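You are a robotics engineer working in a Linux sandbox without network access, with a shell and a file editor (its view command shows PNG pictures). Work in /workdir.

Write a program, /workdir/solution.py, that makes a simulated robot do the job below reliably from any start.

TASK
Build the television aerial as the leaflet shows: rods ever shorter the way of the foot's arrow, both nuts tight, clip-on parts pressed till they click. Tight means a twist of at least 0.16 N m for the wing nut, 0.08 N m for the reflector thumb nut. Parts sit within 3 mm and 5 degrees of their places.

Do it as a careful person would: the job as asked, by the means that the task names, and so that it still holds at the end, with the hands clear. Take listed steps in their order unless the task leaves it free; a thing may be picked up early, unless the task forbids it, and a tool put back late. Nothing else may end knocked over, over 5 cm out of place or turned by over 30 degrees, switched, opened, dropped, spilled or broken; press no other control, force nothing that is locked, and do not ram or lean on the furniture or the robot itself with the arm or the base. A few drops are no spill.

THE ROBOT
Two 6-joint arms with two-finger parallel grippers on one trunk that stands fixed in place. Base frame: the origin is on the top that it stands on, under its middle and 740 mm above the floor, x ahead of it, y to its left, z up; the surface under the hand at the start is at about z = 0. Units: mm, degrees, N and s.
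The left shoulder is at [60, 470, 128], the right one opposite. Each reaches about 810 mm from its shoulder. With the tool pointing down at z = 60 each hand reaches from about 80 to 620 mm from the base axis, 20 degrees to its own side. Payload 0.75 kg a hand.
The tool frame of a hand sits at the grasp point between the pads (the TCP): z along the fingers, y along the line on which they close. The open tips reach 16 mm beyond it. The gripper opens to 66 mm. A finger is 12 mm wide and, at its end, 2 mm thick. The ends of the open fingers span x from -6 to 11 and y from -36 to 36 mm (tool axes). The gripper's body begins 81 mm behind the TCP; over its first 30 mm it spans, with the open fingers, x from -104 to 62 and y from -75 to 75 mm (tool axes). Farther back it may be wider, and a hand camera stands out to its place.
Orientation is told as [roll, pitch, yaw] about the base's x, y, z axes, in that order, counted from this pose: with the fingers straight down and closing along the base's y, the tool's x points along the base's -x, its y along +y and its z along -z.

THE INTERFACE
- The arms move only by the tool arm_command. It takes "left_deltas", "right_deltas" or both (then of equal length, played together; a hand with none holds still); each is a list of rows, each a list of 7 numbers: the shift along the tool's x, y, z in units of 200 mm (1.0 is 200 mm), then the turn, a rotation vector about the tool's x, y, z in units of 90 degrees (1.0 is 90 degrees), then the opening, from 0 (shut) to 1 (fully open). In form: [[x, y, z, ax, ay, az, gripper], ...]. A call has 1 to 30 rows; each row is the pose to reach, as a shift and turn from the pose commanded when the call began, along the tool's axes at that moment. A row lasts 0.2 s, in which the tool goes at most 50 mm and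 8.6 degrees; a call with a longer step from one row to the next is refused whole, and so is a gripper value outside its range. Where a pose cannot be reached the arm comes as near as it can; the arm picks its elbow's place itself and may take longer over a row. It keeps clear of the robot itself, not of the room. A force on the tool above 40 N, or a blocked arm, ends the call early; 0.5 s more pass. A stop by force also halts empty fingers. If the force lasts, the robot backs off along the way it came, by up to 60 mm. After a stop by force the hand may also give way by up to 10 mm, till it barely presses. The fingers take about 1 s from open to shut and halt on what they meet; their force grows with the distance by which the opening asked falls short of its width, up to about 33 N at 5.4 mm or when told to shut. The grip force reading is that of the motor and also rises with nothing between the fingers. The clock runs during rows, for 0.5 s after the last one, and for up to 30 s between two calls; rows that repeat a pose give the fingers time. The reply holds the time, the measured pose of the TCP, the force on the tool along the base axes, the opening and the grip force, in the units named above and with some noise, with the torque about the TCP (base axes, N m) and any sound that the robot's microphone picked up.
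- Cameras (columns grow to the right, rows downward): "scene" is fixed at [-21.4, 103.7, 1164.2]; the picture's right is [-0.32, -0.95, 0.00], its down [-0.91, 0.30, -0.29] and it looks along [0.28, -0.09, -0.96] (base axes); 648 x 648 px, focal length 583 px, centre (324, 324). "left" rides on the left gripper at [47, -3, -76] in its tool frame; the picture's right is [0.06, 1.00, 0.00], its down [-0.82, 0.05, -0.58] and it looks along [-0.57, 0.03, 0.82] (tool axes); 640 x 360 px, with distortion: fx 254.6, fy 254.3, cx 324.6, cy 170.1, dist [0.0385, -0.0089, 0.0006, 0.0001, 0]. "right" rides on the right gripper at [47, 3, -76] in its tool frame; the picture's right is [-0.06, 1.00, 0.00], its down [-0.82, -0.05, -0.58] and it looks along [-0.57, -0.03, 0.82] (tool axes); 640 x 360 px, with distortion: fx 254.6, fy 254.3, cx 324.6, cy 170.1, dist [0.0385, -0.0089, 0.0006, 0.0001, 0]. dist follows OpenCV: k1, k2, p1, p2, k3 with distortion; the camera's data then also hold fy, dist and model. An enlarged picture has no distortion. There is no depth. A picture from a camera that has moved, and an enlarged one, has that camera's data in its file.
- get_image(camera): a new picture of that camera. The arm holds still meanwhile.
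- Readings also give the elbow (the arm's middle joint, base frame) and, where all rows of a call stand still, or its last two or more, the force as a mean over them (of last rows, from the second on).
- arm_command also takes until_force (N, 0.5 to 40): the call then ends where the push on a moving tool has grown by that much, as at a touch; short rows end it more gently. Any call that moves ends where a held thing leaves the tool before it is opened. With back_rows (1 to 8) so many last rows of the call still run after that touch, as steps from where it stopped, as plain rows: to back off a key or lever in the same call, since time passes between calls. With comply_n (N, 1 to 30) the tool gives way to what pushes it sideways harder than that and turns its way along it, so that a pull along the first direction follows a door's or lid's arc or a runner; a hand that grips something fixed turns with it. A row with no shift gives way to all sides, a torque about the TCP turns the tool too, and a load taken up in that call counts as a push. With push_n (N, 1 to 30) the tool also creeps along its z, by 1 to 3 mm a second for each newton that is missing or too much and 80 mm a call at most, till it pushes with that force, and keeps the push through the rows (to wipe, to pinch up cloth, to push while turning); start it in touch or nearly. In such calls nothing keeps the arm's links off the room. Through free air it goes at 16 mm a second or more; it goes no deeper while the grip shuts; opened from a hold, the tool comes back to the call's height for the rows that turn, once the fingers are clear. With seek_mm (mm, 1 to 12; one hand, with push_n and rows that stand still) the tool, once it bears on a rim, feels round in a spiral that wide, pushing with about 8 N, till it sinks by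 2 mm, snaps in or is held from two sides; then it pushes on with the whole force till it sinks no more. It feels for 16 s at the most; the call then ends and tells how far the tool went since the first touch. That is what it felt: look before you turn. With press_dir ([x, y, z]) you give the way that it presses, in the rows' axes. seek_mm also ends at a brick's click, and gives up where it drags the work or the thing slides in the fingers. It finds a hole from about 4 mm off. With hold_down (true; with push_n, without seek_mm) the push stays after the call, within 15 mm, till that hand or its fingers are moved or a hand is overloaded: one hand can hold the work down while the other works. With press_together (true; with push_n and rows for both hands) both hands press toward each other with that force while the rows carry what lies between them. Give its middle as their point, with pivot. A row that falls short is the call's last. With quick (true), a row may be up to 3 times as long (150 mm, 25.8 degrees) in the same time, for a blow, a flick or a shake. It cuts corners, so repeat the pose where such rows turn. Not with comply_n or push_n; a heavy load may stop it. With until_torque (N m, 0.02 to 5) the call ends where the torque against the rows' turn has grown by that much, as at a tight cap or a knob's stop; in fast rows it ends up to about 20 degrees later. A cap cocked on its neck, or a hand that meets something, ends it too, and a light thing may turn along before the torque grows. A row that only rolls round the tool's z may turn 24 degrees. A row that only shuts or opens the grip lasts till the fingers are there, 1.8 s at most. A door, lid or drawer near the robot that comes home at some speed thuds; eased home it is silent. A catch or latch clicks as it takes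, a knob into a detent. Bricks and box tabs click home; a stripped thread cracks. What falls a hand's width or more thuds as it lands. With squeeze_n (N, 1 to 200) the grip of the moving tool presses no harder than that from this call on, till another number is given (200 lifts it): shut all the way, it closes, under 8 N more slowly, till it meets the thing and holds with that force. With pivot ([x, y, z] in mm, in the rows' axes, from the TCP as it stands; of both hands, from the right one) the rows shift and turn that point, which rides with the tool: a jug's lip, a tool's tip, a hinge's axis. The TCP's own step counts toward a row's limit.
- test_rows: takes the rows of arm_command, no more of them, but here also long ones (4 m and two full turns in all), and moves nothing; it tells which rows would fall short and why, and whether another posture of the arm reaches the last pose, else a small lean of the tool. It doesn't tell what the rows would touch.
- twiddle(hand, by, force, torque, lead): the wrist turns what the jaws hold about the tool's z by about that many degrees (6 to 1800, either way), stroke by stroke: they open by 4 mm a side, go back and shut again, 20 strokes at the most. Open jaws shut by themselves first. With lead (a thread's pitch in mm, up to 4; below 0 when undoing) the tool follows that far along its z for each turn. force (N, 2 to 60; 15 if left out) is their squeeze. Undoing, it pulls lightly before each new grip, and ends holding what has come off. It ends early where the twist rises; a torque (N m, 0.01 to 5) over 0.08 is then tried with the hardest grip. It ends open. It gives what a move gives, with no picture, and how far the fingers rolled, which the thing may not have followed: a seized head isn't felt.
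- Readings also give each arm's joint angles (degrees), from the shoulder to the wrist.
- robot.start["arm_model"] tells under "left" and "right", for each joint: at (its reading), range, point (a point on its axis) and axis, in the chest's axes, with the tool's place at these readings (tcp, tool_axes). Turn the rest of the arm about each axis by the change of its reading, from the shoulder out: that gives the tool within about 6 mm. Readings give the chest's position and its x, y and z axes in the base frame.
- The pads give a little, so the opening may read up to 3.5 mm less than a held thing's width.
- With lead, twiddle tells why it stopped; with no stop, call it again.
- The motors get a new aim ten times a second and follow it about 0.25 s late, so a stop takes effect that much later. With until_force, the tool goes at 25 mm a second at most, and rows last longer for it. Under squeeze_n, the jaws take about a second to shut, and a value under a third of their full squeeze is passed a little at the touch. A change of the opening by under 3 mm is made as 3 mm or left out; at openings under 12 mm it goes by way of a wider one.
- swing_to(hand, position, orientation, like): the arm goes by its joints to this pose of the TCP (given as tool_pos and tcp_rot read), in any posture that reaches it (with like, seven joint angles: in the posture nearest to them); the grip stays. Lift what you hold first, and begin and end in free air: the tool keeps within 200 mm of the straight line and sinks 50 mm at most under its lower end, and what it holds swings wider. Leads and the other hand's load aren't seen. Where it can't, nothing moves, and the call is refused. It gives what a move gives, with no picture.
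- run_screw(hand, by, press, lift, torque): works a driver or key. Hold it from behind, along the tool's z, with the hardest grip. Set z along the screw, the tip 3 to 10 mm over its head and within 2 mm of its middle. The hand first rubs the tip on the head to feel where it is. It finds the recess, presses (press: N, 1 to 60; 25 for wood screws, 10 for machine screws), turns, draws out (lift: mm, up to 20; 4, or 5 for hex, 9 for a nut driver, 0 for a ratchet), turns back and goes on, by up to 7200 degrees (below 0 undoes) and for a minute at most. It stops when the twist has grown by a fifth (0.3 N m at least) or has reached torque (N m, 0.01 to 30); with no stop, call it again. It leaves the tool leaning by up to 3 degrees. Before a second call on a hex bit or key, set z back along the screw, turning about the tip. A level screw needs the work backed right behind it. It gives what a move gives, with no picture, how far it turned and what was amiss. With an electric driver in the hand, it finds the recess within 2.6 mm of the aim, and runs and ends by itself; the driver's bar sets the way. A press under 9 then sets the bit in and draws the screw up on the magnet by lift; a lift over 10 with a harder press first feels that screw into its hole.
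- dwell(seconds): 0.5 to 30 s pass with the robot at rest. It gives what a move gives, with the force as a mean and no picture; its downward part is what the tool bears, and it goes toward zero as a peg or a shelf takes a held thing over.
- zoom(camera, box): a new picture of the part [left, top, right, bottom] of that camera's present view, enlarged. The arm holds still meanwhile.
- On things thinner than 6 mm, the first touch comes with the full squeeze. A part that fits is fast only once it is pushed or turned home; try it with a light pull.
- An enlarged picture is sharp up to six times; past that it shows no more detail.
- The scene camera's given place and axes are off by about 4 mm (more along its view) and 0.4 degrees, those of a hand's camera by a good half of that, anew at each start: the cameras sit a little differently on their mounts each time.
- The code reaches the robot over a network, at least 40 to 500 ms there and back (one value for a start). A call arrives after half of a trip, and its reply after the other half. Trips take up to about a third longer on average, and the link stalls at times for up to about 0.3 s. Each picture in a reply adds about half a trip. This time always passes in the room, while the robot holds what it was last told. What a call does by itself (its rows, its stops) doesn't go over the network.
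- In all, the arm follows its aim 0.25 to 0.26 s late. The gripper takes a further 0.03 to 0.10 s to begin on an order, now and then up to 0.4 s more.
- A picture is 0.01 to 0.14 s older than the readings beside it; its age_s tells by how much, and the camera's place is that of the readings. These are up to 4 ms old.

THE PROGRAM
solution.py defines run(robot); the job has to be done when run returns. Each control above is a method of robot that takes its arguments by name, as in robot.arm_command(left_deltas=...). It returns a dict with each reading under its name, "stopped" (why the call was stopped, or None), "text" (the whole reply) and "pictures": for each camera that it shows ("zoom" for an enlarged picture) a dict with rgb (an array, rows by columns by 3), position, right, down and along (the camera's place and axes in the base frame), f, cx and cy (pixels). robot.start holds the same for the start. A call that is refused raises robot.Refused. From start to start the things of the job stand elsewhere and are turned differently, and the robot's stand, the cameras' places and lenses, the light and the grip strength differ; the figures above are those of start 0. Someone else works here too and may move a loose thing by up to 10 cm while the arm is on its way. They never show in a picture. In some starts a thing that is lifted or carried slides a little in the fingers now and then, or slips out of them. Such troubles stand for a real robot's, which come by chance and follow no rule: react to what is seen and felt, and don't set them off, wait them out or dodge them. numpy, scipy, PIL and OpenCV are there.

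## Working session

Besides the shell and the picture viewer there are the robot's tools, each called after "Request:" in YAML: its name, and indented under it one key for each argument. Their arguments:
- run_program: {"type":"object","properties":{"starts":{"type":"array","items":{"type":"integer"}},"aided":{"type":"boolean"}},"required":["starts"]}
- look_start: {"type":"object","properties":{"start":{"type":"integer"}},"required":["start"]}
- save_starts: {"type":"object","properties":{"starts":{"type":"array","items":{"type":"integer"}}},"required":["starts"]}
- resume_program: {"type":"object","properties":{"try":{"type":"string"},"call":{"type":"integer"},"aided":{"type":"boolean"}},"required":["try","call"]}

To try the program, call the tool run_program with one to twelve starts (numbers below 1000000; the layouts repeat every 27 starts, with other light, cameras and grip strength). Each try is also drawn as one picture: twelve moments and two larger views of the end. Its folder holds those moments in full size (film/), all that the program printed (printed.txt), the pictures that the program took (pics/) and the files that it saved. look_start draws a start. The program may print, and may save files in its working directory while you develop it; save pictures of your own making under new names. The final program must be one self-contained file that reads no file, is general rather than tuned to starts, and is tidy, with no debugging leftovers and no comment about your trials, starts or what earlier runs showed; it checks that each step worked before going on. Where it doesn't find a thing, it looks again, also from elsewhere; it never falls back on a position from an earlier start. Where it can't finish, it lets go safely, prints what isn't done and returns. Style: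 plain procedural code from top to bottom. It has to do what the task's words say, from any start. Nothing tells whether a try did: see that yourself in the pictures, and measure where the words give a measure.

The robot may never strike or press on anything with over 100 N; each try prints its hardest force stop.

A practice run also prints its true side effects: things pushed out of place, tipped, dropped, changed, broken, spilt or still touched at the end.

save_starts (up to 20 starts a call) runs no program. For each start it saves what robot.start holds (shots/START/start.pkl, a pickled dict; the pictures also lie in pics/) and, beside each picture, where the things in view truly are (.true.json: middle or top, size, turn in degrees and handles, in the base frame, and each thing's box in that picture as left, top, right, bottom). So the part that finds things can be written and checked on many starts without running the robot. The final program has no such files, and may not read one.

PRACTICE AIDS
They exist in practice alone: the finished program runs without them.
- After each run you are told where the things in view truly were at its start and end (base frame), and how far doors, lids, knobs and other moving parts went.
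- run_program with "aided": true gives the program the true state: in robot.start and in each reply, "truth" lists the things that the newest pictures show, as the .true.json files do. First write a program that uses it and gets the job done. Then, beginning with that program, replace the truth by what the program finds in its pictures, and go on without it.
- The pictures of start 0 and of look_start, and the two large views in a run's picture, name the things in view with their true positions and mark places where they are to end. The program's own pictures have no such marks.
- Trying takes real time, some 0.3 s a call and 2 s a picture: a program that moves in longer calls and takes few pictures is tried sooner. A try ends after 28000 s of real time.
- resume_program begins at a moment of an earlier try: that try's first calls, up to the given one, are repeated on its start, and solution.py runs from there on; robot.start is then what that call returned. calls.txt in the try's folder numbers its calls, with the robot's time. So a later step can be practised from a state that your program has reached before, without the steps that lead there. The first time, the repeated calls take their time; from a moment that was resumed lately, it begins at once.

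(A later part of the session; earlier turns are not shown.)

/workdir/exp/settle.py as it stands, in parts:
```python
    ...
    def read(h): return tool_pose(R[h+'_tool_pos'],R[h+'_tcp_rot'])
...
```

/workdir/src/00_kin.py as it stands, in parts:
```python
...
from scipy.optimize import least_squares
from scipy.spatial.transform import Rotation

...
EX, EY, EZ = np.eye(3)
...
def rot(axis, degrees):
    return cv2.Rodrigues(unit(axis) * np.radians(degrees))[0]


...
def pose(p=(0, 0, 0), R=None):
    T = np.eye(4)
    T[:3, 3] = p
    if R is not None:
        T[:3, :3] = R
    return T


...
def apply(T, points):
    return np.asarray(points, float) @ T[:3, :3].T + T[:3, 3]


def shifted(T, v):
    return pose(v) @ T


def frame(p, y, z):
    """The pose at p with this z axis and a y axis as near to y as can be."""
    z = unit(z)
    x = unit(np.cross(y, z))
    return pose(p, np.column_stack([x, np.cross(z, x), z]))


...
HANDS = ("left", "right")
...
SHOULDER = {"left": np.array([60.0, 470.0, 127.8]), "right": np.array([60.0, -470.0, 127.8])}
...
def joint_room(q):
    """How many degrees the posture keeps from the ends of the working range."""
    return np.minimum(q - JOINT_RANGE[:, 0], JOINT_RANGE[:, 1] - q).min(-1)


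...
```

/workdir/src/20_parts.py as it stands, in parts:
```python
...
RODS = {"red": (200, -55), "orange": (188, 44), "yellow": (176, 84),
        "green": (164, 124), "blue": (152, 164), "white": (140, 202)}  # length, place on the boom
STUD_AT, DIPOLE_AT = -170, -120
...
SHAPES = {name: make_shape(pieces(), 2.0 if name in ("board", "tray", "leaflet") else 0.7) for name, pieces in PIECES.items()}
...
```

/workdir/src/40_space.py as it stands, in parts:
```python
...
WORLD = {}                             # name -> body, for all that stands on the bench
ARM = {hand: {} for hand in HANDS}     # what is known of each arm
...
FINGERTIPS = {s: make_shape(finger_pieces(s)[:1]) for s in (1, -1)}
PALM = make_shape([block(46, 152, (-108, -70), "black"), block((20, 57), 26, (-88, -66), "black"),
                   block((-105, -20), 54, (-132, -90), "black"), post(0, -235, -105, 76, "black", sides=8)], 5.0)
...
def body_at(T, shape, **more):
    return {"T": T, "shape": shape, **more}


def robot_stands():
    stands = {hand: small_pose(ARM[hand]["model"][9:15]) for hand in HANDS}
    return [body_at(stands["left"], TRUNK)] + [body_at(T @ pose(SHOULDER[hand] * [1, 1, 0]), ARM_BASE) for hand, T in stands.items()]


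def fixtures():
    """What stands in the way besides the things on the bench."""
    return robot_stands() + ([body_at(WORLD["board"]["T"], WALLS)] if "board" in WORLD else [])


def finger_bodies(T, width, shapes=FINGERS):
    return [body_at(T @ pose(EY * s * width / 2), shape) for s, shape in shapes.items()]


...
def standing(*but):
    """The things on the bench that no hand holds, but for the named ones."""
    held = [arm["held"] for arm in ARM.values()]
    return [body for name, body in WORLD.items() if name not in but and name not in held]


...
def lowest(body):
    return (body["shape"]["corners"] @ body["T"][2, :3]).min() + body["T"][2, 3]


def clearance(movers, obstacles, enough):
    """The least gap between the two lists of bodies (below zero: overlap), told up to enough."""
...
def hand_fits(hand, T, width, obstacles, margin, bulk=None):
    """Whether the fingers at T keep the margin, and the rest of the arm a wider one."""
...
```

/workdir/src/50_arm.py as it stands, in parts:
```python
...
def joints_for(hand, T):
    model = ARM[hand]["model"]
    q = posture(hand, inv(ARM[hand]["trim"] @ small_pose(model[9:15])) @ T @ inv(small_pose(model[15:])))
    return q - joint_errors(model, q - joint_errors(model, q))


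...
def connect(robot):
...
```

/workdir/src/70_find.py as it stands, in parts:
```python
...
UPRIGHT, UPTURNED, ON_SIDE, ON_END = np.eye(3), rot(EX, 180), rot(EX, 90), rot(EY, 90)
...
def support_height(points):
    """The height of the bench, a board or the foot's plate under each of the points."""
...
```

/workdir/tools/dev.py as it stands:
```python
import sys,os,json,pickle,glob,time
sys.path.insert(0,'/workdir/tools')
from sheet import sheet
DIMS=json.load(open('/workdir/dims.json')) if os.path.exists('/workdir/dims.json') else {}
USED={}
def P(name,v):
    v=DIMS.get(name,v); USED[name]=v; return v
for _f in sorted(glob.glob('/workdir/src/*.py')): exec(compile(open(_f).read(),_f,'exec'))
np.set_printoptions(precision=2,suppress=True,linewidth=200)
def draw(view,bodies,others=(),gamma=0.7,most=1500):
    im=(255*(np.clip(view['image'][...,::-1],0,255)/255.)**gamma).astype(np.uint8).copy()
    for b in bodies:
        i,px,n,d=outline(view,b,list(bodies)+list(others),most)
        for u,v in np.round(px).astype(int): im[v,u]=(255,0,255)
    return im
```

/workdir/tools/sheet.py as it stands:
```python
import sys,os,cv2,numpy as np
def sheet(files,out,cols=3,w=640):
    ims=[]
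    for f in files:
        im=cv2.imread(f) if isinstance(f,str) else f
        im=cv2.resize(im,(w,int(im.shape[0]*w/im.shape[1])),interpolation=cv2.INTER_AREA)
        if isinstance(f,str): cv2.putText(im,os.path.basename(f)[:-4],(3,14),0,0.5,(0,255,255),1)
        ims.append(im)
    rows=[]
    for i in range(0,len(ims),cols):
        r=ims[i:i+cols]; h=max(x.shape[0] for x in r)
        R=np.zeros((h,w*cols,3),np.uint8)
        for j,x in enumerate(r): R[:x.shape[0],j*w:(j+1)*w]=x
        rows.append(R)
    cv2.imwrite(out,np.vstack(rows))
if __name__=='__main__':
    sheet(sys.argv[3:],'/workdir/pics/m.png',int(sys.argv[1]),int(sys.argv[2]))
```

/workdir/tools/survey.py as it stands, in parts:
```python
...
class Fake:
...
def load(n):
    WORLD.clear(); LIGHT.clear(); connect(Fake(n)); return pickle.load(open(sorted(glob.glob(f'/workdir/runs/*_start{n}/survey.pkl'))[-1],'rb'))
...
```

View /workdir/start0/pics/000_scene.png

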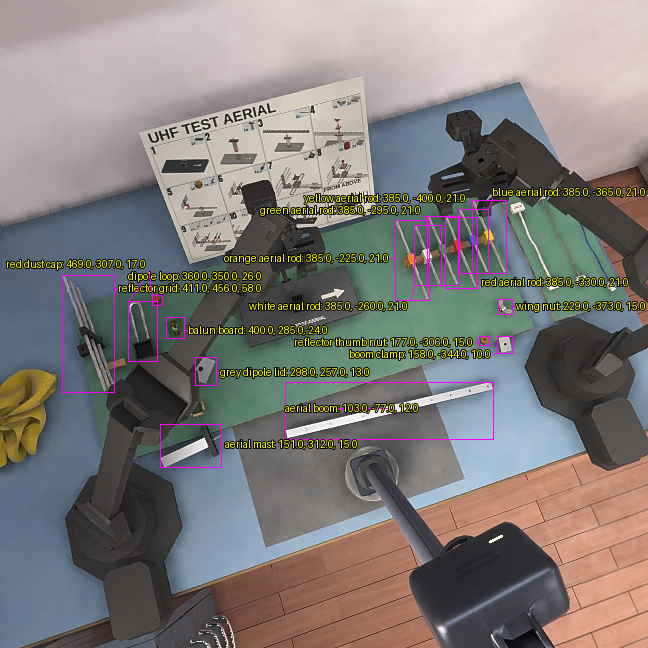

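```bash
cd /workdir && ls pics runs/002_start1/pics runs/003_start1/pics | head -120; python3 - <<'E'
import json
for c in ('scene','left','right'):
    d=json.load(open(f'/workdir/shots/0/pics/000_{c}.true.json'))
    print(c,[k for k in d])
    for t in d['things']: print('  ',{k:v for k,v in t.items() if k!='box'})
E
```

```text
pics:
m.png
m0.png
m1.png

runs/002_start1/pics:
000_left.json
000_left.png
000_right.json
000_right.png
000_scene.json
000_scene.png
003_scene.json
003_scene.png
004_zoom.json
004_zoom.png
005_zoom.json
005_zoom.png
006_zoom.json
006_zoom.png
007_zoom.json
007_zoom.png
008_zoom.json
008_zoom.png
009_zoom.json
009_zoom.png
010_zoom.json
010_zoom.png
011_zoom.json
011_zoom.png
012_zoom.json
012_zoom.png
013_zoom.json
013_zoom.png
014_zoom.json
014_zoom.png

runs/003_start1/pics:
000_left.json
000_left.png
000_right.json
000_right.png
000_scene.json
000_scene.png
003_left.json
003_left.png
004_zoom.json
004_zoom.png
007_left.json
007_left.png
008_zoom.json
008_zoom.png
010_left.json
010_left.png
011_zoom.json
011_zoom.png
013_left.json
013_left.png
014_zoom.json
014_zoom.png
017_left.json
017_left.png
018_zoom.json
018_zoom.png
020_left.json
020_left.png
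021_zoom.json
021_zoom.png
024_left.json
024_left.png
025_zoom.json
025_zoom.png
027_left.json
027_left.png
028_zoom.json
028_zoom.png
030_left.json
030_left.png
031_zoom.json
031_zoom.png
034_left.json
034_left.png
035_zoom.json
035_zoom.png
037_left.json
037_left.png
038_zoom.json
038_zoom.png
041_left.json
041_left.png
042_zoom.json
042_zoom.png
044_left.json
044_left.png
045_zoom.json
045_zoom.png
047_left.json
047_left.png
048_zoom.json
048_zoom.png
051_left.json
051_left.png
052_zoom.json
052_zoom.png
054_left.json
054_left.png
055_zoom.json
055_zoom.png
057_left.json
057_left.png
058_zoom.json
058_zoom.png
061_left.json
061_left.png
062_zoom.json
062_zoom.png
066_left.json
066_left.png
067_zoom.json
067_zoom.png
scene ['time_s', 'things']
   {'name': 'aerial boom', 'centre': [103.0, -77.0, 12.0], 'size': [420.0, 15.0, 24.0], 'yaw': -95.0, 'tilt': 0, 'foot_top_z': [0.0, 25.0]}
   {'name': 'boom clamp', 'centre': [158.0, -344.0, 10.0], 'size': [30.0, 22.0, 11.0], 'yaw': 174.0, 'tilt': 17, 'foot_top_z': [0.0, 20.0]}
   {'name': 'reflector grid', 'centre': [411.0, 456.0, 58.0], 'size': [50.0, 250.0, 100.0], 'yaw': 97.0, 'tilt': 0, 'foot_top_z': [8.0, 108.0]}
   {'name': 'balun board', 'centre': [400.0, 285.0, 24.0], 'size': [31.0, 37.0, 31.0], 'yaw': -90.0, 'tilt': 0, 'foot_top_z': [8.0, 39.0]}
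   {'name': 'aerial mast', 'centre': [151.0, 312.0, 15.0], 'size': [64.0, 22.0, 121.0], 'yaw': 7.0, 'tilt': 87, 'foot_top_z': [-5.0, 34.0]}
   {'name': 'wing nut', 'centre': [229.0, -373.0, 15.0], 'size': [36.0, 14.0, 17.0], 'yaw': 19.0, 'tilt': 90, 'foot_top_z': [8.0, 22.0]}
   {'name': 'red aerial rod', 'centre': [385.0, -330.0, 21.0], 'size': [14.0, 200.0, 25.0], 'yaw': -90.0, 'tilt': 0, 'foot_top_z': [8.0, 33.0]}
   {'name': 'orange aerial rod', 'centre': [385.0, -225.0, 21.0], 'size': [14.0, 188.0, 25.0], 'yaw': -90.0, 'tilt': 0, 'foot_top_z': [8.0, 33.0]}
   {'name': 'yellow aerial rod', 'centre': [385.0, -400.0, 21.0], 'size': [14.0, 176.0, 25.0], 'yaw': -90.0, 'tilt': 0, 'foot_top_z': [8.0, 33.0]}
   {'name': 'green aerial rod', 'centre': [385.0, -295.0, 21.0], 'size': [14.0, 164.0, 25.0], 'yaw': -90.0, 'tilt': 0, 'foot_top_z': [8.0, 33.0]}
   {'name': 'blue aerial rod', 'centre': [385.0, -365.0, 21.0], 'size': [14.0, 152.0, 25.0], 'yaw': -90.0, 'tilt': 0, 'foot_top_z': [8.0, 33.0]}
   {'name': 'white aerial rod', 'centre': [385.0, -260.0, 21.0], 'size': [14.0, 140.0, 25.0], 'yaw': -90.0, 'tilt': 0, 'foot_top_z': [8.0, 33.0]}
   {'name': 'reflector thumb nut', 'centre': [177.0, -306.0, 15.0], 'size': [16.0, 16.0, 14.0], 'yaw': -132.0, 'tilt': 0, 'foot_top_z': [8.0, 22.0]}
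   {'name': 'dipole loop', 'centre': [360.0, 350.0, 26.0], 'size': [38.0, 232.0, 36.0], 'yaw': -90.0, 'tilt': 0, 'foot_top_z': [8.0, 44.0]}
   {'name': 'grey dipole lid', 'centre': [298.0, 257.0, 13.0], 'size': [43.0, 49.0, 10.0], 'yaw': -127.0, 'tilt': 0, 'foot_top_z': [8.0, 18.0]}
   {'name': 'red dust cap', 'centre': [469.0, 307.0, 17.0], 'size': [16.0, 16.0, 17.0], 'yaw': 77.0, 'tilt': 0, 'foot_top_z': [8.0, 25.0]}
left ['time_s', 'things']
   {'name': 'aerial boom', 'centre': [103.0, -77.0, 12.0], 'size': [420.0, 15.0, 24.0], 'yaw': -95.0, 'tilt': 0, 'foot_top_z': [0.0, 25.0]}
   {'name': 'boom clamp', 'centre': [158.0, -344.0, 10.0], 'size': [30.0, 22.0, 11.0], 'yaw': 174.0, 'tilt': 17, 'foot_top_z': [0.0, 20.0]}
   {'name': 'reflector grid', 'centre': [411.0, 456.0, 58.0], 'size': [50.0, 250.0, 100.0], 'yaw': 97.0, 'tilt': 0, 'foot_top_z': [8.0, 108.0]}
   {'name': 'balun board', 'centre': [400.0, 285.0, 24.0], 'size': [31.0, 37.0, 31.0], 'yaw': -90.0, 'tilt': 0, 'foot_top_z': [8.0, 39.0]}
   {'name': 'aerial mast', 'centre': [151.0, 312.0, 15.0], 'size': [64.0, 22.0, 121.0], 'yaw': 7.0, 'tilt': 87, 'foot_top_z': [-5.0, 34.0]}
   {'name': 'wing nut', 'centre': [229.0, -373.0, 15.0], 'size': [36.0, 14.0, 17.0], 'yaw': 19.0, 'tilt': 90, 'foot_top_z': [8.0, 22.0]}
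   {'name': 'red aerial rod', 'centre': [385.0, -330.0, 21.0], 'size': [14.0, 200.0, 25.0], 'yaw': -90.0, 'tilt': 0, 'foot_top_z': [8.0, 33.0]}
   {'name': 'orange aerial rod', 'centre': [385.0, -225.0, 21.0], 'size': [14.0, 188.0, 25.0], 'yaw': -90.0, 'tilt': 0, 'foot_top_z': [8.0, 33.0]}
   {'name': 'yellow aerial rod', 'centre': [385.0, -400.0, 21.0], 'size': [14.0, 176.0, 25.0], 'yaw': -90.0, 'tilt': 0, 'foot_top_z': [8.0, 33.0]}
   {'name': 'green aerial rod', 'centre': [385.0, -295.0, 21.0], 'size': [14.0, 164.0, 25.0], 'yaw': -90.0, 'tilt': 0, 'foot_top_z': [8.0, 33.0]}
   {'name': 'blue aerial rod', 'centre': [385.0, -365.0, 21.0], 'size': [14.0, 152.0, 25.0], 'yaw': -90.0, 'tilt': 0, 'foot_top_z': [8.0, 33.0]}
   {'name': 'white aerial rod', 'centre': [385.0, -260.0, 21.0], 'size': [14.0, 140.0, 25.0], 'yaw': -90.0, 'tilt': 0, 'foot_top_z': [8.0, 33.0]}
   {'name': 'reflector thumb nut', 'centre': [177.0, -306.0, 15.0], 'size': [16.0, 16.0, 14.0], 'yaw': -132.0, 'tilt': 0, 'foot_top_z': [8.0, 22.0]}
   {'name': 'dipole loop', 'centre': [360.0, 350.0, 26.0], 'size': [38.0, 232.0, 36.0], 'yaw': -90.0, 'tilt': 0, 'foot_top_z': [8.0, 44.0]}
   {'name': 'grey dipole lid', 'centre': [298.0, 257.0, 13.0], 'size': [43.0, 49.0, 10.0], 'yaw': -127.0, 'tilt': 0, 'foot_top_z': [8.0, 18.0]}
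   {'name': 'red dust cap', 'centre': [469.0, 307.0, 17.0], 'size': [16.0, 16.0, 17.0], 'yaw': 77.0, 'tilt': 0, 'foot_top_z': [8.0, 25.0]}
right ['time_s', 'things']
   {'name': 'aerial boom', 'centre': [103.0, -77.0, 12.0], 'size': [420.0, 15.0, 24.0], 'yaw': -95.0, 'tilt': 0, 'foot_top_z': [0.0, 25.0]}
   {'name': 'boom clamp', 'centre': [158.0, -344.0, 10.0], 'size': [30.0, 22.0, 11.0], 'yaw': 174.0, 'tilt': 17, 'foot_top_z': [0.0, 20.0]}
   {'name': 'reflector grid', 'centre': [411.0, 456.0, 58.0], 'size': [50.0, 250.0, 100.0], 'yaw': 97.0, 'tilt': 0, 'foot_top_z': [8.0, 108.0]}
   {'name': 'balun board', 'centre': [400.0, 285.0, 24.0], 'size': [31.0, 37.0, 31.0], 'yaw': -90.0, 'tilt': 0, 'foot_top_z': [8.0, 39.0]}
   {'name': 'aerial mast', 'centre': [151.0, 312.0, 15.0], 'size': [64.0, 22.0, 121.0], 'yaw': 7.0, 'tilt': 87, 'foot_top_z': [-5.0, 34.0]}
   {'name': 'wing nut', 'centre': [229.0, -373.0, 15.0], 'size': [36.0, 14.0, 17.0], 'yaw': 19.0, 'tilt': 90, 'foot_top_z': [8.0, 22.0]}
   {'name': 'red aerial rod', 'centre': [385.0, -330.0, 21.0], 'size': [14.0, 200.0, 25.0], 'yaw': -90.0, 'tilt': 0, 'foot_top_z': [8.0, 33.0]}
   {'name': 'orange aerial rod', 'centre': [385.0, -225.0, 21.0], 'size': [14.0, 188.0, 25.0], 'yaw': -90.0, 'tilt': 0, 'foot_top_z': [8.0, 33.0]}
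   {'name': 'yellow aerial rod', 'centre': [385.0, -400.0, 21.0], 'size': [14.0, 176.0, 25.0], 'yaw': -90.0, 'tilt': 0, 'foot_top_z': [8.0, 33.0]}
   {'name': 'green aerial rod', 'centre': [385.0, -295.0, 21.0], 'size': [14.0, 164.0, 25.0], 'yaw': -90.0, 'tilt': 0, 'foot_top_z': [8.0, 33.0]}
   {'name': 'blue aerial rod', 'centre': [385.0, -365.0, 21.0], 'size': [14.0, 152.0, 25.0], 'yaw': -90.0, 'tilt': 0, 'foot_top_z': [8.0, 33.0]}
   {'name': 'white aerial rod', 'centre': [385.0, -260.0, 21.0], 'size': [14.0, 140.0, 25.0], 'yaw': -90.0, 'tilt': 0, 'foot_top_z': [8.0, 33.0]}
   {'name': 'reflector thumb nut', 'centre': [177.0, -306.0, 15.0], 'size': [16.0, 16.0, 14.0], 'yaw': -132.0, 'tilt': 0, 'foot_top_z': [8.0, 22.0]}
   {'name': 'dipole loop', 'centre': [360.0, 350.0, 26.0], 'size': [38.0, 232.0, 36.0], 'yaw': -90.0, 'tilt': 0, 'foot_top_z': [8.0, 44.0]}
   {'name': 'grey dipole lid', 'centre': [298.0, 257.0, 13.0], 'size': [43.0, 49.0, 10.0], 'yaw': -127.0, 'tilt': 0, 'foot_top_z': [8.0, 18.0]}
   {'name': 'red dust cap', 'centre': [469.0, 307.0, 17.0], 'size': [16.0, 16.0, 17.0], 'yaw': 77.0, 'tilt': 0, 'foot_top_z': [8.0, 25.0]}
```

```bash
cd /workdir && python3 tools/sheet.py 3 640 runs/002_start1/pics/0{04,05,06,07,08,09}_zoom.png
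```

```text
(no output)
```

View /workdir/pics/m.png

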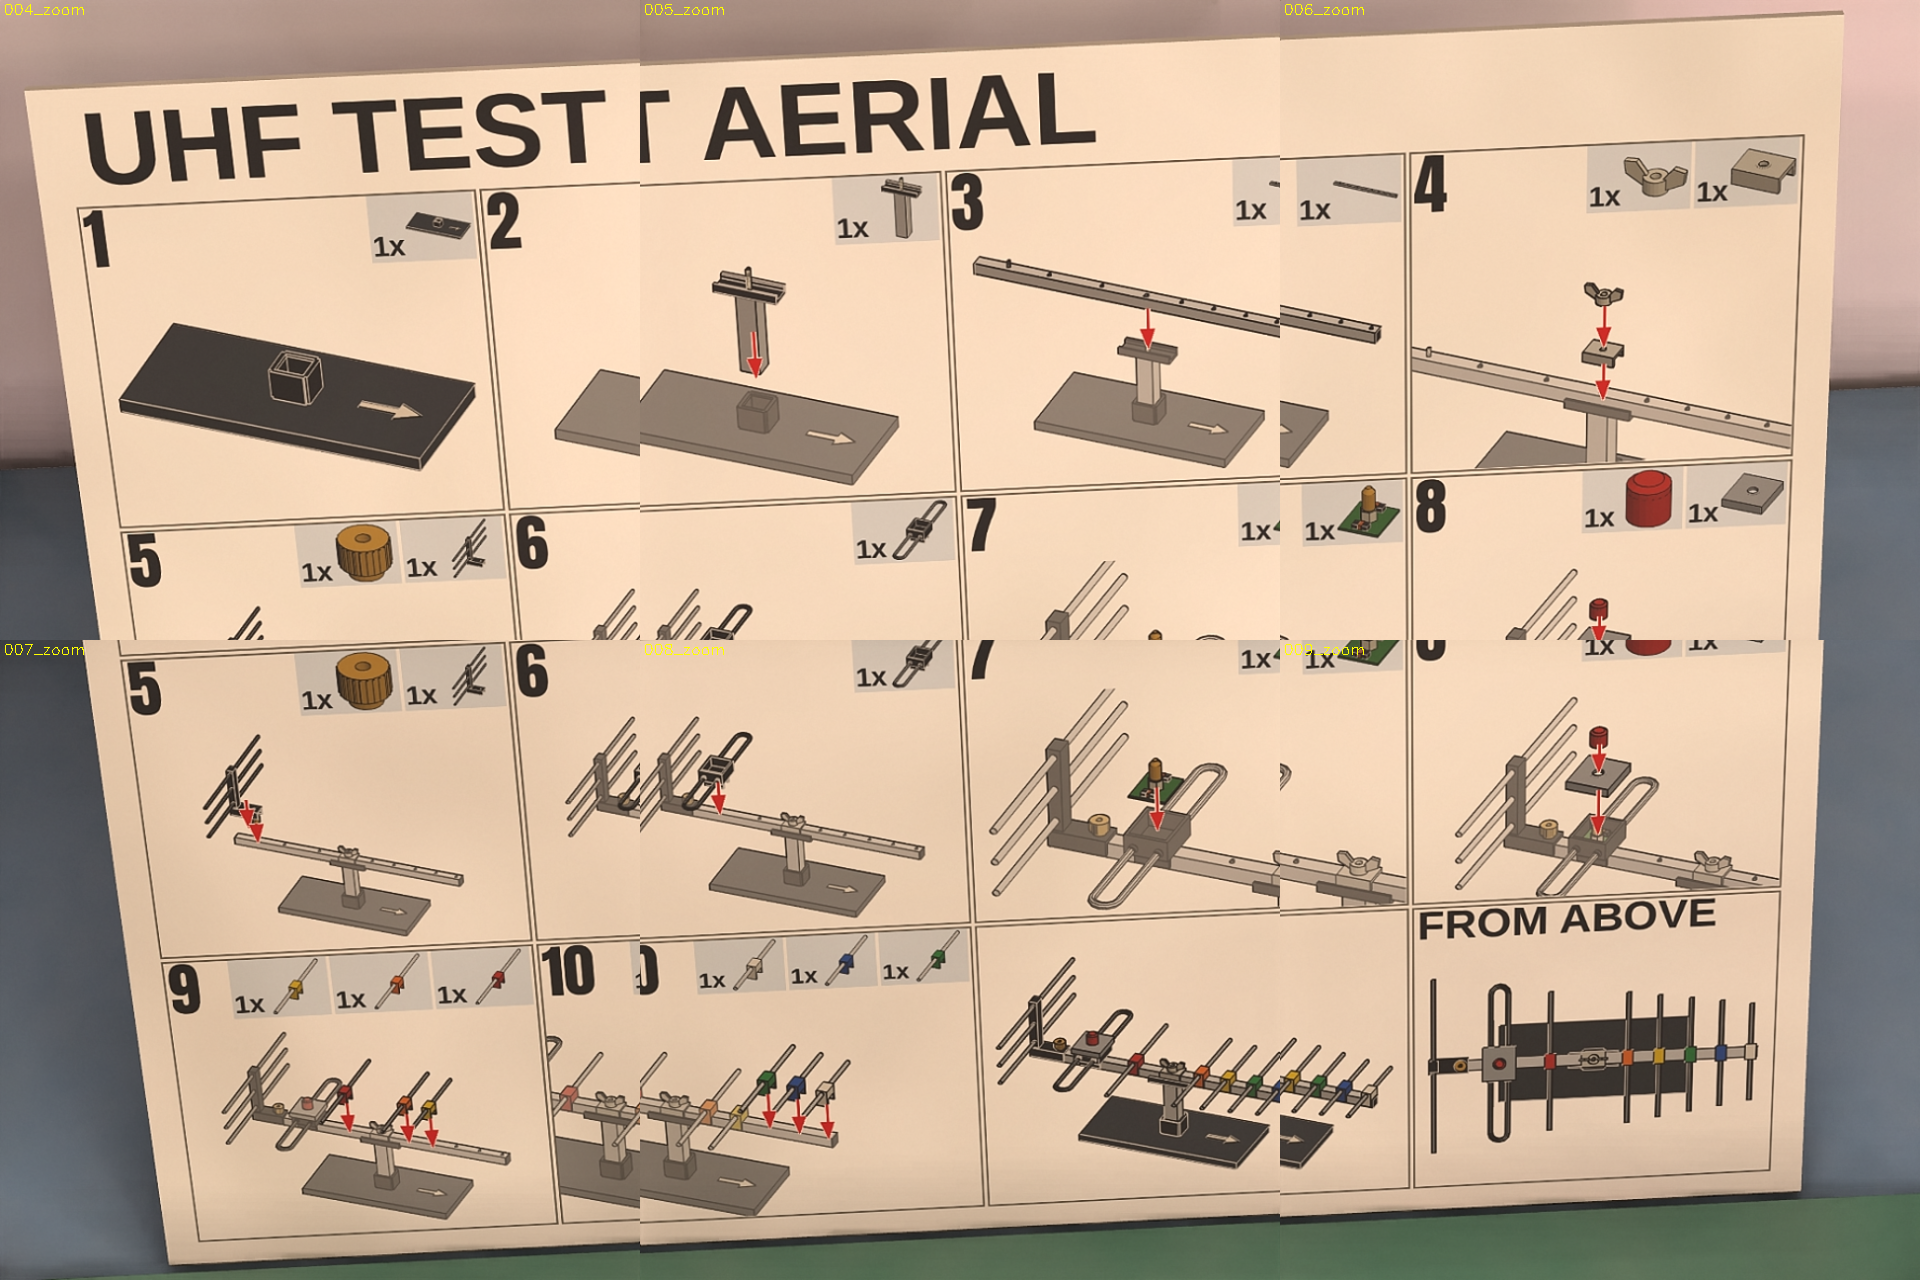

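```bash
cd /workdir && cat >> src/20_parts.py <<'E'

# The leaflet's steps in order. For each part: what it goes on, its place there, the turn after which it fits again,
# and how far over its place it first meets what it goes on.
STEPS = {"mast": ("foot", (0, 0, 11.7), 180, 28.5), "boom": ("mast", (0, 0, 111), 360, 25),
         "clamp": ("boom", (0, 0, 0), 180, 10), "wing nut": ("boom", (0, 0, 3), 30, 7),
         "reflector": ("boom", (STUD_AT, 0, 0), 360, 12), "thumb nut": ("boom", (STUD_AT, 0, 3.7), 30, 5.6),
         "dipole": ("boom", (DIPOLE_AT, 0, 0), 180, 12), "balun": ("dipole", (0, 0, 7), 180, 17),
         "lid": ("dipole", (0, 0, 24), 180, 14), "cap": ("dipole", (0, 0, 26.4), 30, 11.6),
         **{colour: ("boom", (x, 0, 0), 180, 12) for colour, (_, x) in RODS.items()}}
ROUND = ("thumb nut", "cap")
E
cat > src/80_plan.py <<'E'


# ---------------------------------------------------------------- planning how a part is taken, turned and brought

PAD = np.array([3.0, 0.0, 16.0])   # the middle of the fingers' ends, in the tool's frame
STAND_OFF = 45.0                   # how far back along its fingers a hand begins and ends a grasp
LEANS = np.arange(0, 360, 10)
ALL_ROUND = [rot(EZ, angle) @ EX for angle in range(0, 180, 30)]
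# A pinch: the point between the pads, the way they close, the width there, how far the tips reach past the point,
# and the most that the hand may lean when the part is fitted in this hold.
PINCHES = {"mast": [((0, 0, 60), EX, 20, 6, 60), ((0, 0, 45), EX, 20, 6, 60), ((0, 0, 60), EY, 20, 6, -1),
                    ((0, 0, 97), EY, 22, 4, 30)],
           "boom": [((x, 0, -4.5), EY, 15, 3.5, 30) for x in (-30, 30)] + [((x, 0, -7.5), EZ, 15, 4, 95) for x in (-75, 64)],
           "clamp": [((0, 0, -2), EY, 22, 3.5, 30), ((0, 0, -1), EX, 30, 3, -1)],
           "wing nut": [((0, 0, 5.5), EY, 13.8, 3.5, 0), ((0, 0, 12), EX, 36, 3, -1)],
           "reflector": [((-34, 0, 78), EX, 12, 8, 20), ((-34, 0, 63), EY, 14.6, 4, 60), ((-10, 0, -3), EY, 22, 4, 40)],
           "thumb nut": [((0, 0, 9.5), axis, 16.1, 3, 30) for axis in ALL_ROUND],
           "dipole": [((0, 0, 17), EX, 38, 6, 30), ((0, 0, 19.5), EY, 44, 3, -1)],
           "balun": [((0, 0, 22), axis, 9.4, 4, 30) for axis in ALL_ROUND],
           "lid": [((0, 0, -2), EX, 43.1, 3.5, 30), ((0, 0, -2), EY, 49.1, 3.5, 30)],
           "cap": [((0, 0, 9.5), axis, 16, 4, 30) for axis in ALL_ROUND],
           **{colour: [((0, 0, 6.5), EX, 14, 4.5, 20)] + [((x, 0, -5), EY, 21.9, 2.5, -1) for x in (-4, 4)] for colour in RODS}}
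# The ways in which a part may be put down, and by how many degrees it may be off them when it is let go.
RESTS = {"mast": ([ON_SIDE, ON_SIDE.T], 0), "boom": ([UPRIGHT], 0), "clamp": ([UPRIGHT, ON_SIDE, ON_SIDE.T, ON_END], 10),
         "wing nut": ([UPRIGHT, ON_SIDE], 20), "reflector": ([UPRIGHT], 0), "thumb nut": ([UPRIGHT, ON_SIDE], 10),
         "dipole": ([UPRIGHT], 0), "balun": ([UPRIGHT], 20), "lid": ([UPRIGHT, ON_SIDE], 0), "cap": ([UPRIGHT, ON_SIDE], 20),
         **{colour: ([UPRIGHT, ON_END, ON_END.T], 10) for colour in RODS}}
HOLDS = {}   # name -> all the ways to hold that part


def holds_of(name):
    """Every pinch at every lean and either way round, for each hand; "T" is the tool's pose in the part's frame."""
    if name not in HOLDS:
        part, holds = [body_at(np.eye(4), SHAPES[name])], []
        for (point, axis, width, bite, most), sign, lean in itertools.product(PINCHES[name], (1, -1), LEANS):
            along = rot(axis, lean) @ (EY if axis[2] else -EZ)
            T = frame(point, sign * axis, along) @ pose(bite * EZ - PAD)
            clear = all(clearance(finger_bodies(T @ pose(-back * EZ), width + 5), part, 1) >= 1 for back in (0, 8, 20))
            holds.append({"T": T, "point": np.array(point, float), "width": width,
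                          "clear": clear and clearance([body_at(T, PALM)], part, 4) >= 4,
                          "fits": -along[2] >= np.cos(np.radians(max(most, 0) + 1)) and most >= 0})
        HOLDS[name] = [dict(hold, hand=hand) for hand in HANDS for hold in holds]
    return HOLDS[name]


def reach_costs(name, poses):
    """For each pose of the part and each hold, how awkward that is; infinite out of reach or too near the bench."""
    holds = holds_of(name)
    costs = np.full((len(poses), len(holds)), np.inf)
    tips = np.vstack([apply(b["T"], b["shape"]["corners"]) for b in finger_bodies(np.eye(4), 20, FINGERTIPS)])
    for hand in HANDS:
        index = np.array([i for i, hold in enumerate(holds) if hold["clear"] and hold["hand"] == hand])
        tools = poses[:, None] @ np.array([holds[i]["T"] for i in index])
        rows, columns = np.nonzero(tools[..., 2, 2] < 0.1)
        tools = tools[rows, columns]
        room = np.minimum(*(joint_room(joints_for(hand, pose(rise * EZ) @ tools @ pose(-back * EZ)))
                            for rise, back in ((0, 0), (10, STAND_OFF))))
        palm, tip = ((tools[:, 2, :3] @ corners.T).min(1) + tools[:, 2, 3] for corners in (PALM["corners"], tips))
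        cost = 1.5 * (1 + tools[:, 2, 2]) + 0.15 * np.maximum(12 - room, 0) + 0.1 * np.maximum(25 - palm, 0)
        good = (room > 0.5) & (palm > 5) & (tip > support_height(apply(np.eye(4), poses[rows, :3, 3])) - 8)
        costs[rows[good], index[columns[good]]] = cost[good]
    return costs


def finger_room(name, T, hold, obstacles):
    """How far each finger can stand off the part at T while the hand comes and goes; None if it cannot."""
    tool, part = T @ hold["T"], [body_at(T, SHAPES[name])]
    for room in (6, 4, 2.5):
        width = hold["width"] + 2 * room
        if (hand_fits(hold["hand"], tool, hold["width"], obstacles, 0.6, 5)
                and all(hand_fits(hold["hand"], tool @ pose(-back * EZ), width, obstacles, 0.6 + back / 10, 5)
                        for back in (0, 10, 25, STAND_OFF))
                and clearance(finger_bodies(tool, width), part, 1) >= 1):
            return room
    return None


def lifts_free(name, T, obstacles):
    """Whether the part at T can go straight up."""
    above = [body for body in obstacles if body["shape"] not in (SHAPES["board"], SHAPES["tray"])] if False else [
        body for body in obstacles if body is not WORLD["board"] and body is not WORLD["tray"]]
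    return all(clearance([body_at(shifted(T, rise * EZ), SHAPES[name])], above, 0) >= 0 for rise in (4, 8, 12, 17, 23, 30, 40))


def free_spots(name):
    """Spots of the bench with much room round them: two for both hands and two on each side."""
    grid = np.array([(x, y, 0.0) for x in range(110, 481, 15) for y in range(-510, 511, 15)])
    ring = 22 * np.array([rot(EZ, angle) @ EX for angle in range(0, 360, 45)])
    heights = support_height((grid[:, None] + ring).reshape(-1, 3)).reshape(len(grid), -1)
    grid[:, 2] = heights[:, 0]
    points = np.vstack([apply(b["T"], b["shape"]["probes"]) for b in standing(name) + robot_stands()])
    points = points[(points[:, 2] > 10) & (points[:, 2] < 250)]
    room = np.minimum(cKDTree(points[:, :2]).query(grid[:, :2])[0], 130) * (np.ptp(heights, axis=1) < 1)
    reach = np.array([np.linalg.norm((grid - SHOULDER[hand])[:, :2], axis=1) for hand in HANDS])
    spots = []
    for worth in (room - np.maximum(reach.max(0) - 490, 0), *(room - 0.4 * np.abs(r - 380) for r in reach)):
        for _ in range(2):
            spots.append(grid[np.argmax(worth)])
            worth[np.linalg.norm(grid - spots[-1], axis=1) < 70] = -np.inf
    return spots


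def bench_poses(name, rests):
    """Poses in which the part can be put down on free spots."""
    shape, poses = SHAPES[name], []
    for spot, rest, yaw in itertools.product(free_spots(name), rests, range(0, 360, 30)):
        R = rot(EZ, yaw) @ rest
        T = pose(spot - R @ (shape["centre"] * [1, 1, 1] if name != "reflector" else [-15, 0, 0]), R)
        T[2, 3] += spot[2] - lowest(body_at(T, shape))
        poses.append(T)
    return poses


def lies_free(name, T, obstacles):
    """Whether the part can be put down at T, clear of all else and on one level."""
    points = apply(T, SHAPES[name]["probes"])
    low = points[points[:, 2] < points[:, 2].min() + 12]
    return (np.ptp(support_height(low)) < 1 and lifts_free(name, T, obstacles)
            and clearance([body_at(shifted(T, 12 * EZ), SHAPES[name])], obstacles, 10) >= 10)


def best_legs(costs, first_goal, slack):
    """The cheapest way from pose 0 to a goal, as legs (from pose, hold, to pose, hold that the hand stands as there)."""
    to_go = np.where(np.arange(len(costs)) >= first_goal, 0.0, np.inf)
    holds, rounds = np.arange(costs.shape[1]), []
    for _ in range(4):
        options = costs + to_go[:, None]
        options[0] = np.inf
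        ends, value, stands = options.argmin(0), options.min(0), holds.copy()
        on_bench = options[:first_goal].argmin(0), options[:first_goal].min(0)
        for steps in range(-slack // 10, slack // 10 + 1):
            other = holds - holds % len(LEANS) + (holds + steps) % len(LEANS)
            better = on_bench[1][other] + 0.25 * steps ** 2 < value
            ends[better], stands[better] = on_bench[0][other][better], other[better]
            value[better] = on_bench[1][other][better] + 0.25 * steps ** 2
        totals = costs[:first_goal] + value
        to_go = np.r_[totals.min(1) + 3, to_go[first_goal:]]
        rounds.append((totals.argmin(1), ends, stands))
    legs, at = [], 0
    while np.isfinite(to_go[0]) and at < first_goal:
        best, ends, stands = rounds.pop()
        legs.append((at, best[at], ends[best[at]], stands[best[at]]))
        at = legs[-1][2]
    return legs


def plan(name, goals, fitting, obstacles, shunned=()):
    """The first leg of the best way to bring the part to one of the goals, by way of the bench if need be; or None."""
    holds, (rests, slack) = holds_of(name), RESTS[name]
    for between_poses in ([], None):
        poses = np.array([WORLD[name]["T"], *(bench_poses(name, rests) if between_poses is None else []), *goals])
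        costs, first_goal, rooms = reach_costs(name, poses), len(poses) - len(goals), {}
        costs[0, list(shunned)] += 2
        if fitting:
            costs[first_goal:] = np.where([hold["fits"] for hold in holds], 2 * costs[first_goal:], np.inf)
        while legs := best_legs(costs, first_goal, slack):
            stops = [stop for leg in legs for stop in (leg[:2], leg[2:]) if stop not in rooms]
            if not stops:
                at, hold, to, stands = legs[0]
                return {"name": name, "index": hold, "hold": holds[hold], "room": rooms[at, hold], "last": len(legs) == 1,
                        "to": poses[to], "stands": holds[stands], "room there": rooms[to, stands], "legs": len(legs)}
            at, hold = stops[0]
            if at > 0 and not (fitting and at >= first_goal) and not lies_free(name, poses[at], obstacles):
                costs[at] = np.inf
                continue
            rooms[at, hold] = finger_room(name, poses[at], holds[hold], obstacles)
            costs[at, hold] += {6: 0, 4: 0.3, 2.5: 1, None: np.inf}[rooms[at, hold]]
    return None


def place_of(name, turn=0):
    parent, place = STEPS[name][:2]
    return WORLD[parent]["T"] @ pose(place, rot(EZ, turn))


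def places_of(name):
    return [place_of(name, turn) for turn in range(0, 360, STEPS[name][2])]
E
python3 - <<'E'
import re
p='/workdir/src/80_plan.py'; s=open(p).read()
s=s.replace('''    above = [body for body in obstacles if body["shape"] not in (SHAPES["board"], SHAPES["tray"])] if False else [
        body for body in obstacles if body is not WORLD["board"] and body is not WORLD["tray"]]
''','''    above = [body for body in obstacles if body is not WORLD["board"] and body is not WORLD["tray"]]
''')
open(p,'w').write(s)
p='/workdir/src/00_kin.py'; s=open(p).read()
s=s.replace("from scipy.spatial.transform","from scipy.spatial import cKDTree\nfrom scipy.spatial.transform")
open(p,'w').write(s)
E
ls /tmp/world*.pkl
cat > /tmp/p.py <<'E'
import sys; sys.path.insert(0,'/workdir/tools')
from survey import *
for n in map(int,sys.argv[1:]):
    WORLD.clear(); connect(Fake(n)); W,A,S,_=pickle.load(open(f'/tmp/world{n}.pkl','rb'))
    for k,T in W.items(): WORLD[k]=body_at(T,SHAPES[k])
    for h in HANDS: ARM[h].update(A[h])
    print('---',n)
    for name in STEPS:
        if name not in WORLD: WORLD[name]=body_at(place_of(name),SHAPES[name]); continue
        t=time.time(); out=[]
        for i in range(4):
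            obs=standing(name)+fixtures()
            leg=plan(name,places_of(name),True,obs)
            if leg is None: out.append('NONE'); break
            h=leg['hold']; T0=WORLD[name]['T']@h['T']; T1=leg['to']@leg['stands']['T']
            tl=lambda T:np.degrees(np.arccos(-T[2,2]))
            out.append(f"{h['hand']} w{h['width']} lift{lifts_free(name,WORLD[name]['T'],obs)} tilt {tl(T0):.0f}->{tl(T1):.0f} room {leg['room']},{leg['room there']} q {joint_room(joints_for(h['hand'],T0)):.0f},{joint_room(joints_for(h['hand'],T1)):.0f} to {leg['to'][:3,3].round()}")
            WORLD[name]['T']=leg['to']
            if leg['last']: break
        print(f'{name:10s} {time.time()-t:.1f}s',' | '.join(out)); WORLD[name]['T']=place_of(name)
E
export OMP_NUM_THREADS=1; python3 /tmp/p.py 2 9
```

```text
/tmp/world11.pkl
/tmp/world14.pkl
/tmp/world16.pkl
/tmp/world2.pkl
/tmp/world5.pkl
/tmp/world7.pkl
/tmp/world9.pkl
--- 2
mast       0.2s left w20 liftTrue tilt 48->50 room 6,6 q 14,38 to [370.  30.  20.]
boom       0.3s left w15 liftTrue tilt 2->90 room 4,6 q 39,14 to [370.  30. 131.]
clamp      0.1s right w22 liftTrue tilt 20->20 room 6,6 q 28,30 to [370.  30. 131.]
wing nut   0.7s right w36 liftTrue tilt 0->0 room 6,6 q 33,35 to [196.   7.  15.] | right w36 liftTrue tilt 40->50 room 6,6 q 32,32 to [200.   0.   8.] | left w13.8 liftTrue tilt 0->0 room 6,6 q 34,23 to [370.  30. 134.]
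reflector  0.2s left w12 liftTrue tilt 0->0 room 6,6 q 44,36 to [369. 200. 131.]
thumb nut  4.0s right w16.1 liftTrue tilt 32->50 room 6,6 q 7,32 to [200.   0.   8.] | left w16.1 liftTrue tilt 10->10 room 6,6 q 30,33 to [369. 200. 134.]
dipole     0.1s left w38 liftTrue tilt 0->0 room 6,6 q 42,41 to [369. 150. 131.]
balun      0.7s left w9.4 liftTrue tilt 28->30 room 6,6 q 36,26 to [369. 150. 138.]
lid        0.2s left w49.1 liftTrue tilt 10->10 room 6,6 q 32,31 to [369. 150. 155.]
cap        0.6s NONE
red        0.4s right w21.9 liftTrue tilt 29->50 room 6,6 q 34,32 to [200.   0.  20.] | left w14 liftTrue tilt 0->0 room 6,6 q 35,39 to [369.  85. 131.]
orange     0.3s right w14 liftTrue tilt 20->20 room 6,6 q 38,35 to [370. -14. 131.]
yellow     0.2s right w14 liftTrue tilt 0->0 room 6,6 q 43,34 to [370. -54. 131.]
green      0.2s right w14 liftTrue tilt 1->0 room 6,6 q 46,39 to [371. -94. 131.]
blue       0.2s right w14 liftTrue tilt 0->0 room 6,6 q 44,38 to [ 371. -134.  131.]
white      0.2s right w14 liftTrue tilt 10->10 room 6,6 q 47,41 to [ 371. -172.  131.]
--- 9
mast       0.1s left w20 liftTrue tilt 49->40 room 6,6 q 27,15 to [360. -68.  20.]
boom       0.0s right w15 liftTrue tilt 1->0 room 6,6 q 14,30 to [360. -68. 131.]
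clamp      0.0s right w22 liftTrue tilt 32->10 room 6,6 q 10,36 to [360. -68. 131.]
wing nut   0.3s right w36 liftTrue tilt 29->40 room 6,6 q 7,22 to [215.   0.   8.] | right w13.8 liftTrue tilt 0->0 room 6,6 q 34,32 to [360. -68. 134.]
reflector  0.0s left w12 liftTrue tilt 10->10 room 6,6 q 15,32 to [359. 102. 131.]
thumb nut  0.1s right w16.1 liftTrue tilt 28->30 room 6,6 q 17,24 to [359. 102. 134.]
dipole     0.1s left w38 liftTrue tilt 10->10 room 6,6 q 48,34 to [360.  52. 131.]
balun      0.1s left w9.4 liftTrue tilt 14->20 room 6,6 q 20,40 to [360.  52. 138.]
lid        0.1s left w49.1 liftTrue tilt 10->10 room 6,6 q 42,35 to [360.  52. 155.]
cap        0.4s left w16 liftTrue tilt 35->40 room 4,6 q 37,13 to [140.   0.   0.] | left w16 liftTrue tilt 10->10 room 6,6 q 32,32 to [360.  52. 157.]
red        0.0s right w14 liftTrue tilt 10->10 room 6,6 q 52,30 to [360. -13. 131.]
orange     0.1s right w14 liftTrue tilt 10->10 room 6,6 q 52,43 to [ 361. -112.  131.]
yellow     0.6s right w21.9 liftTrue tilt 39->40 room 6,6 q 44,31 to [ 140. -165.    7.] | right w21.9 liftTrue tilt 40->40 room 6,6 q 48,33 to [140. -75.  12.] | right w14 liftTrue tilt 0->0 room 6,6 q 49,43 to [ 361. -152.  131.]
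green      0.0s right w14 liftTrue tilt 1->0 room 6,6 q 45,30 to [ 361. -192.  131.]
blue       0.0s right w14 liftTrue tilt 0->0 room 6,6 q 44,25 to [ 361. -232.  131.]
white      0.0s right w14 liftTrue tilt 10->10 room 6,6 q 54,26 to [ 362. -270.  131.]
```

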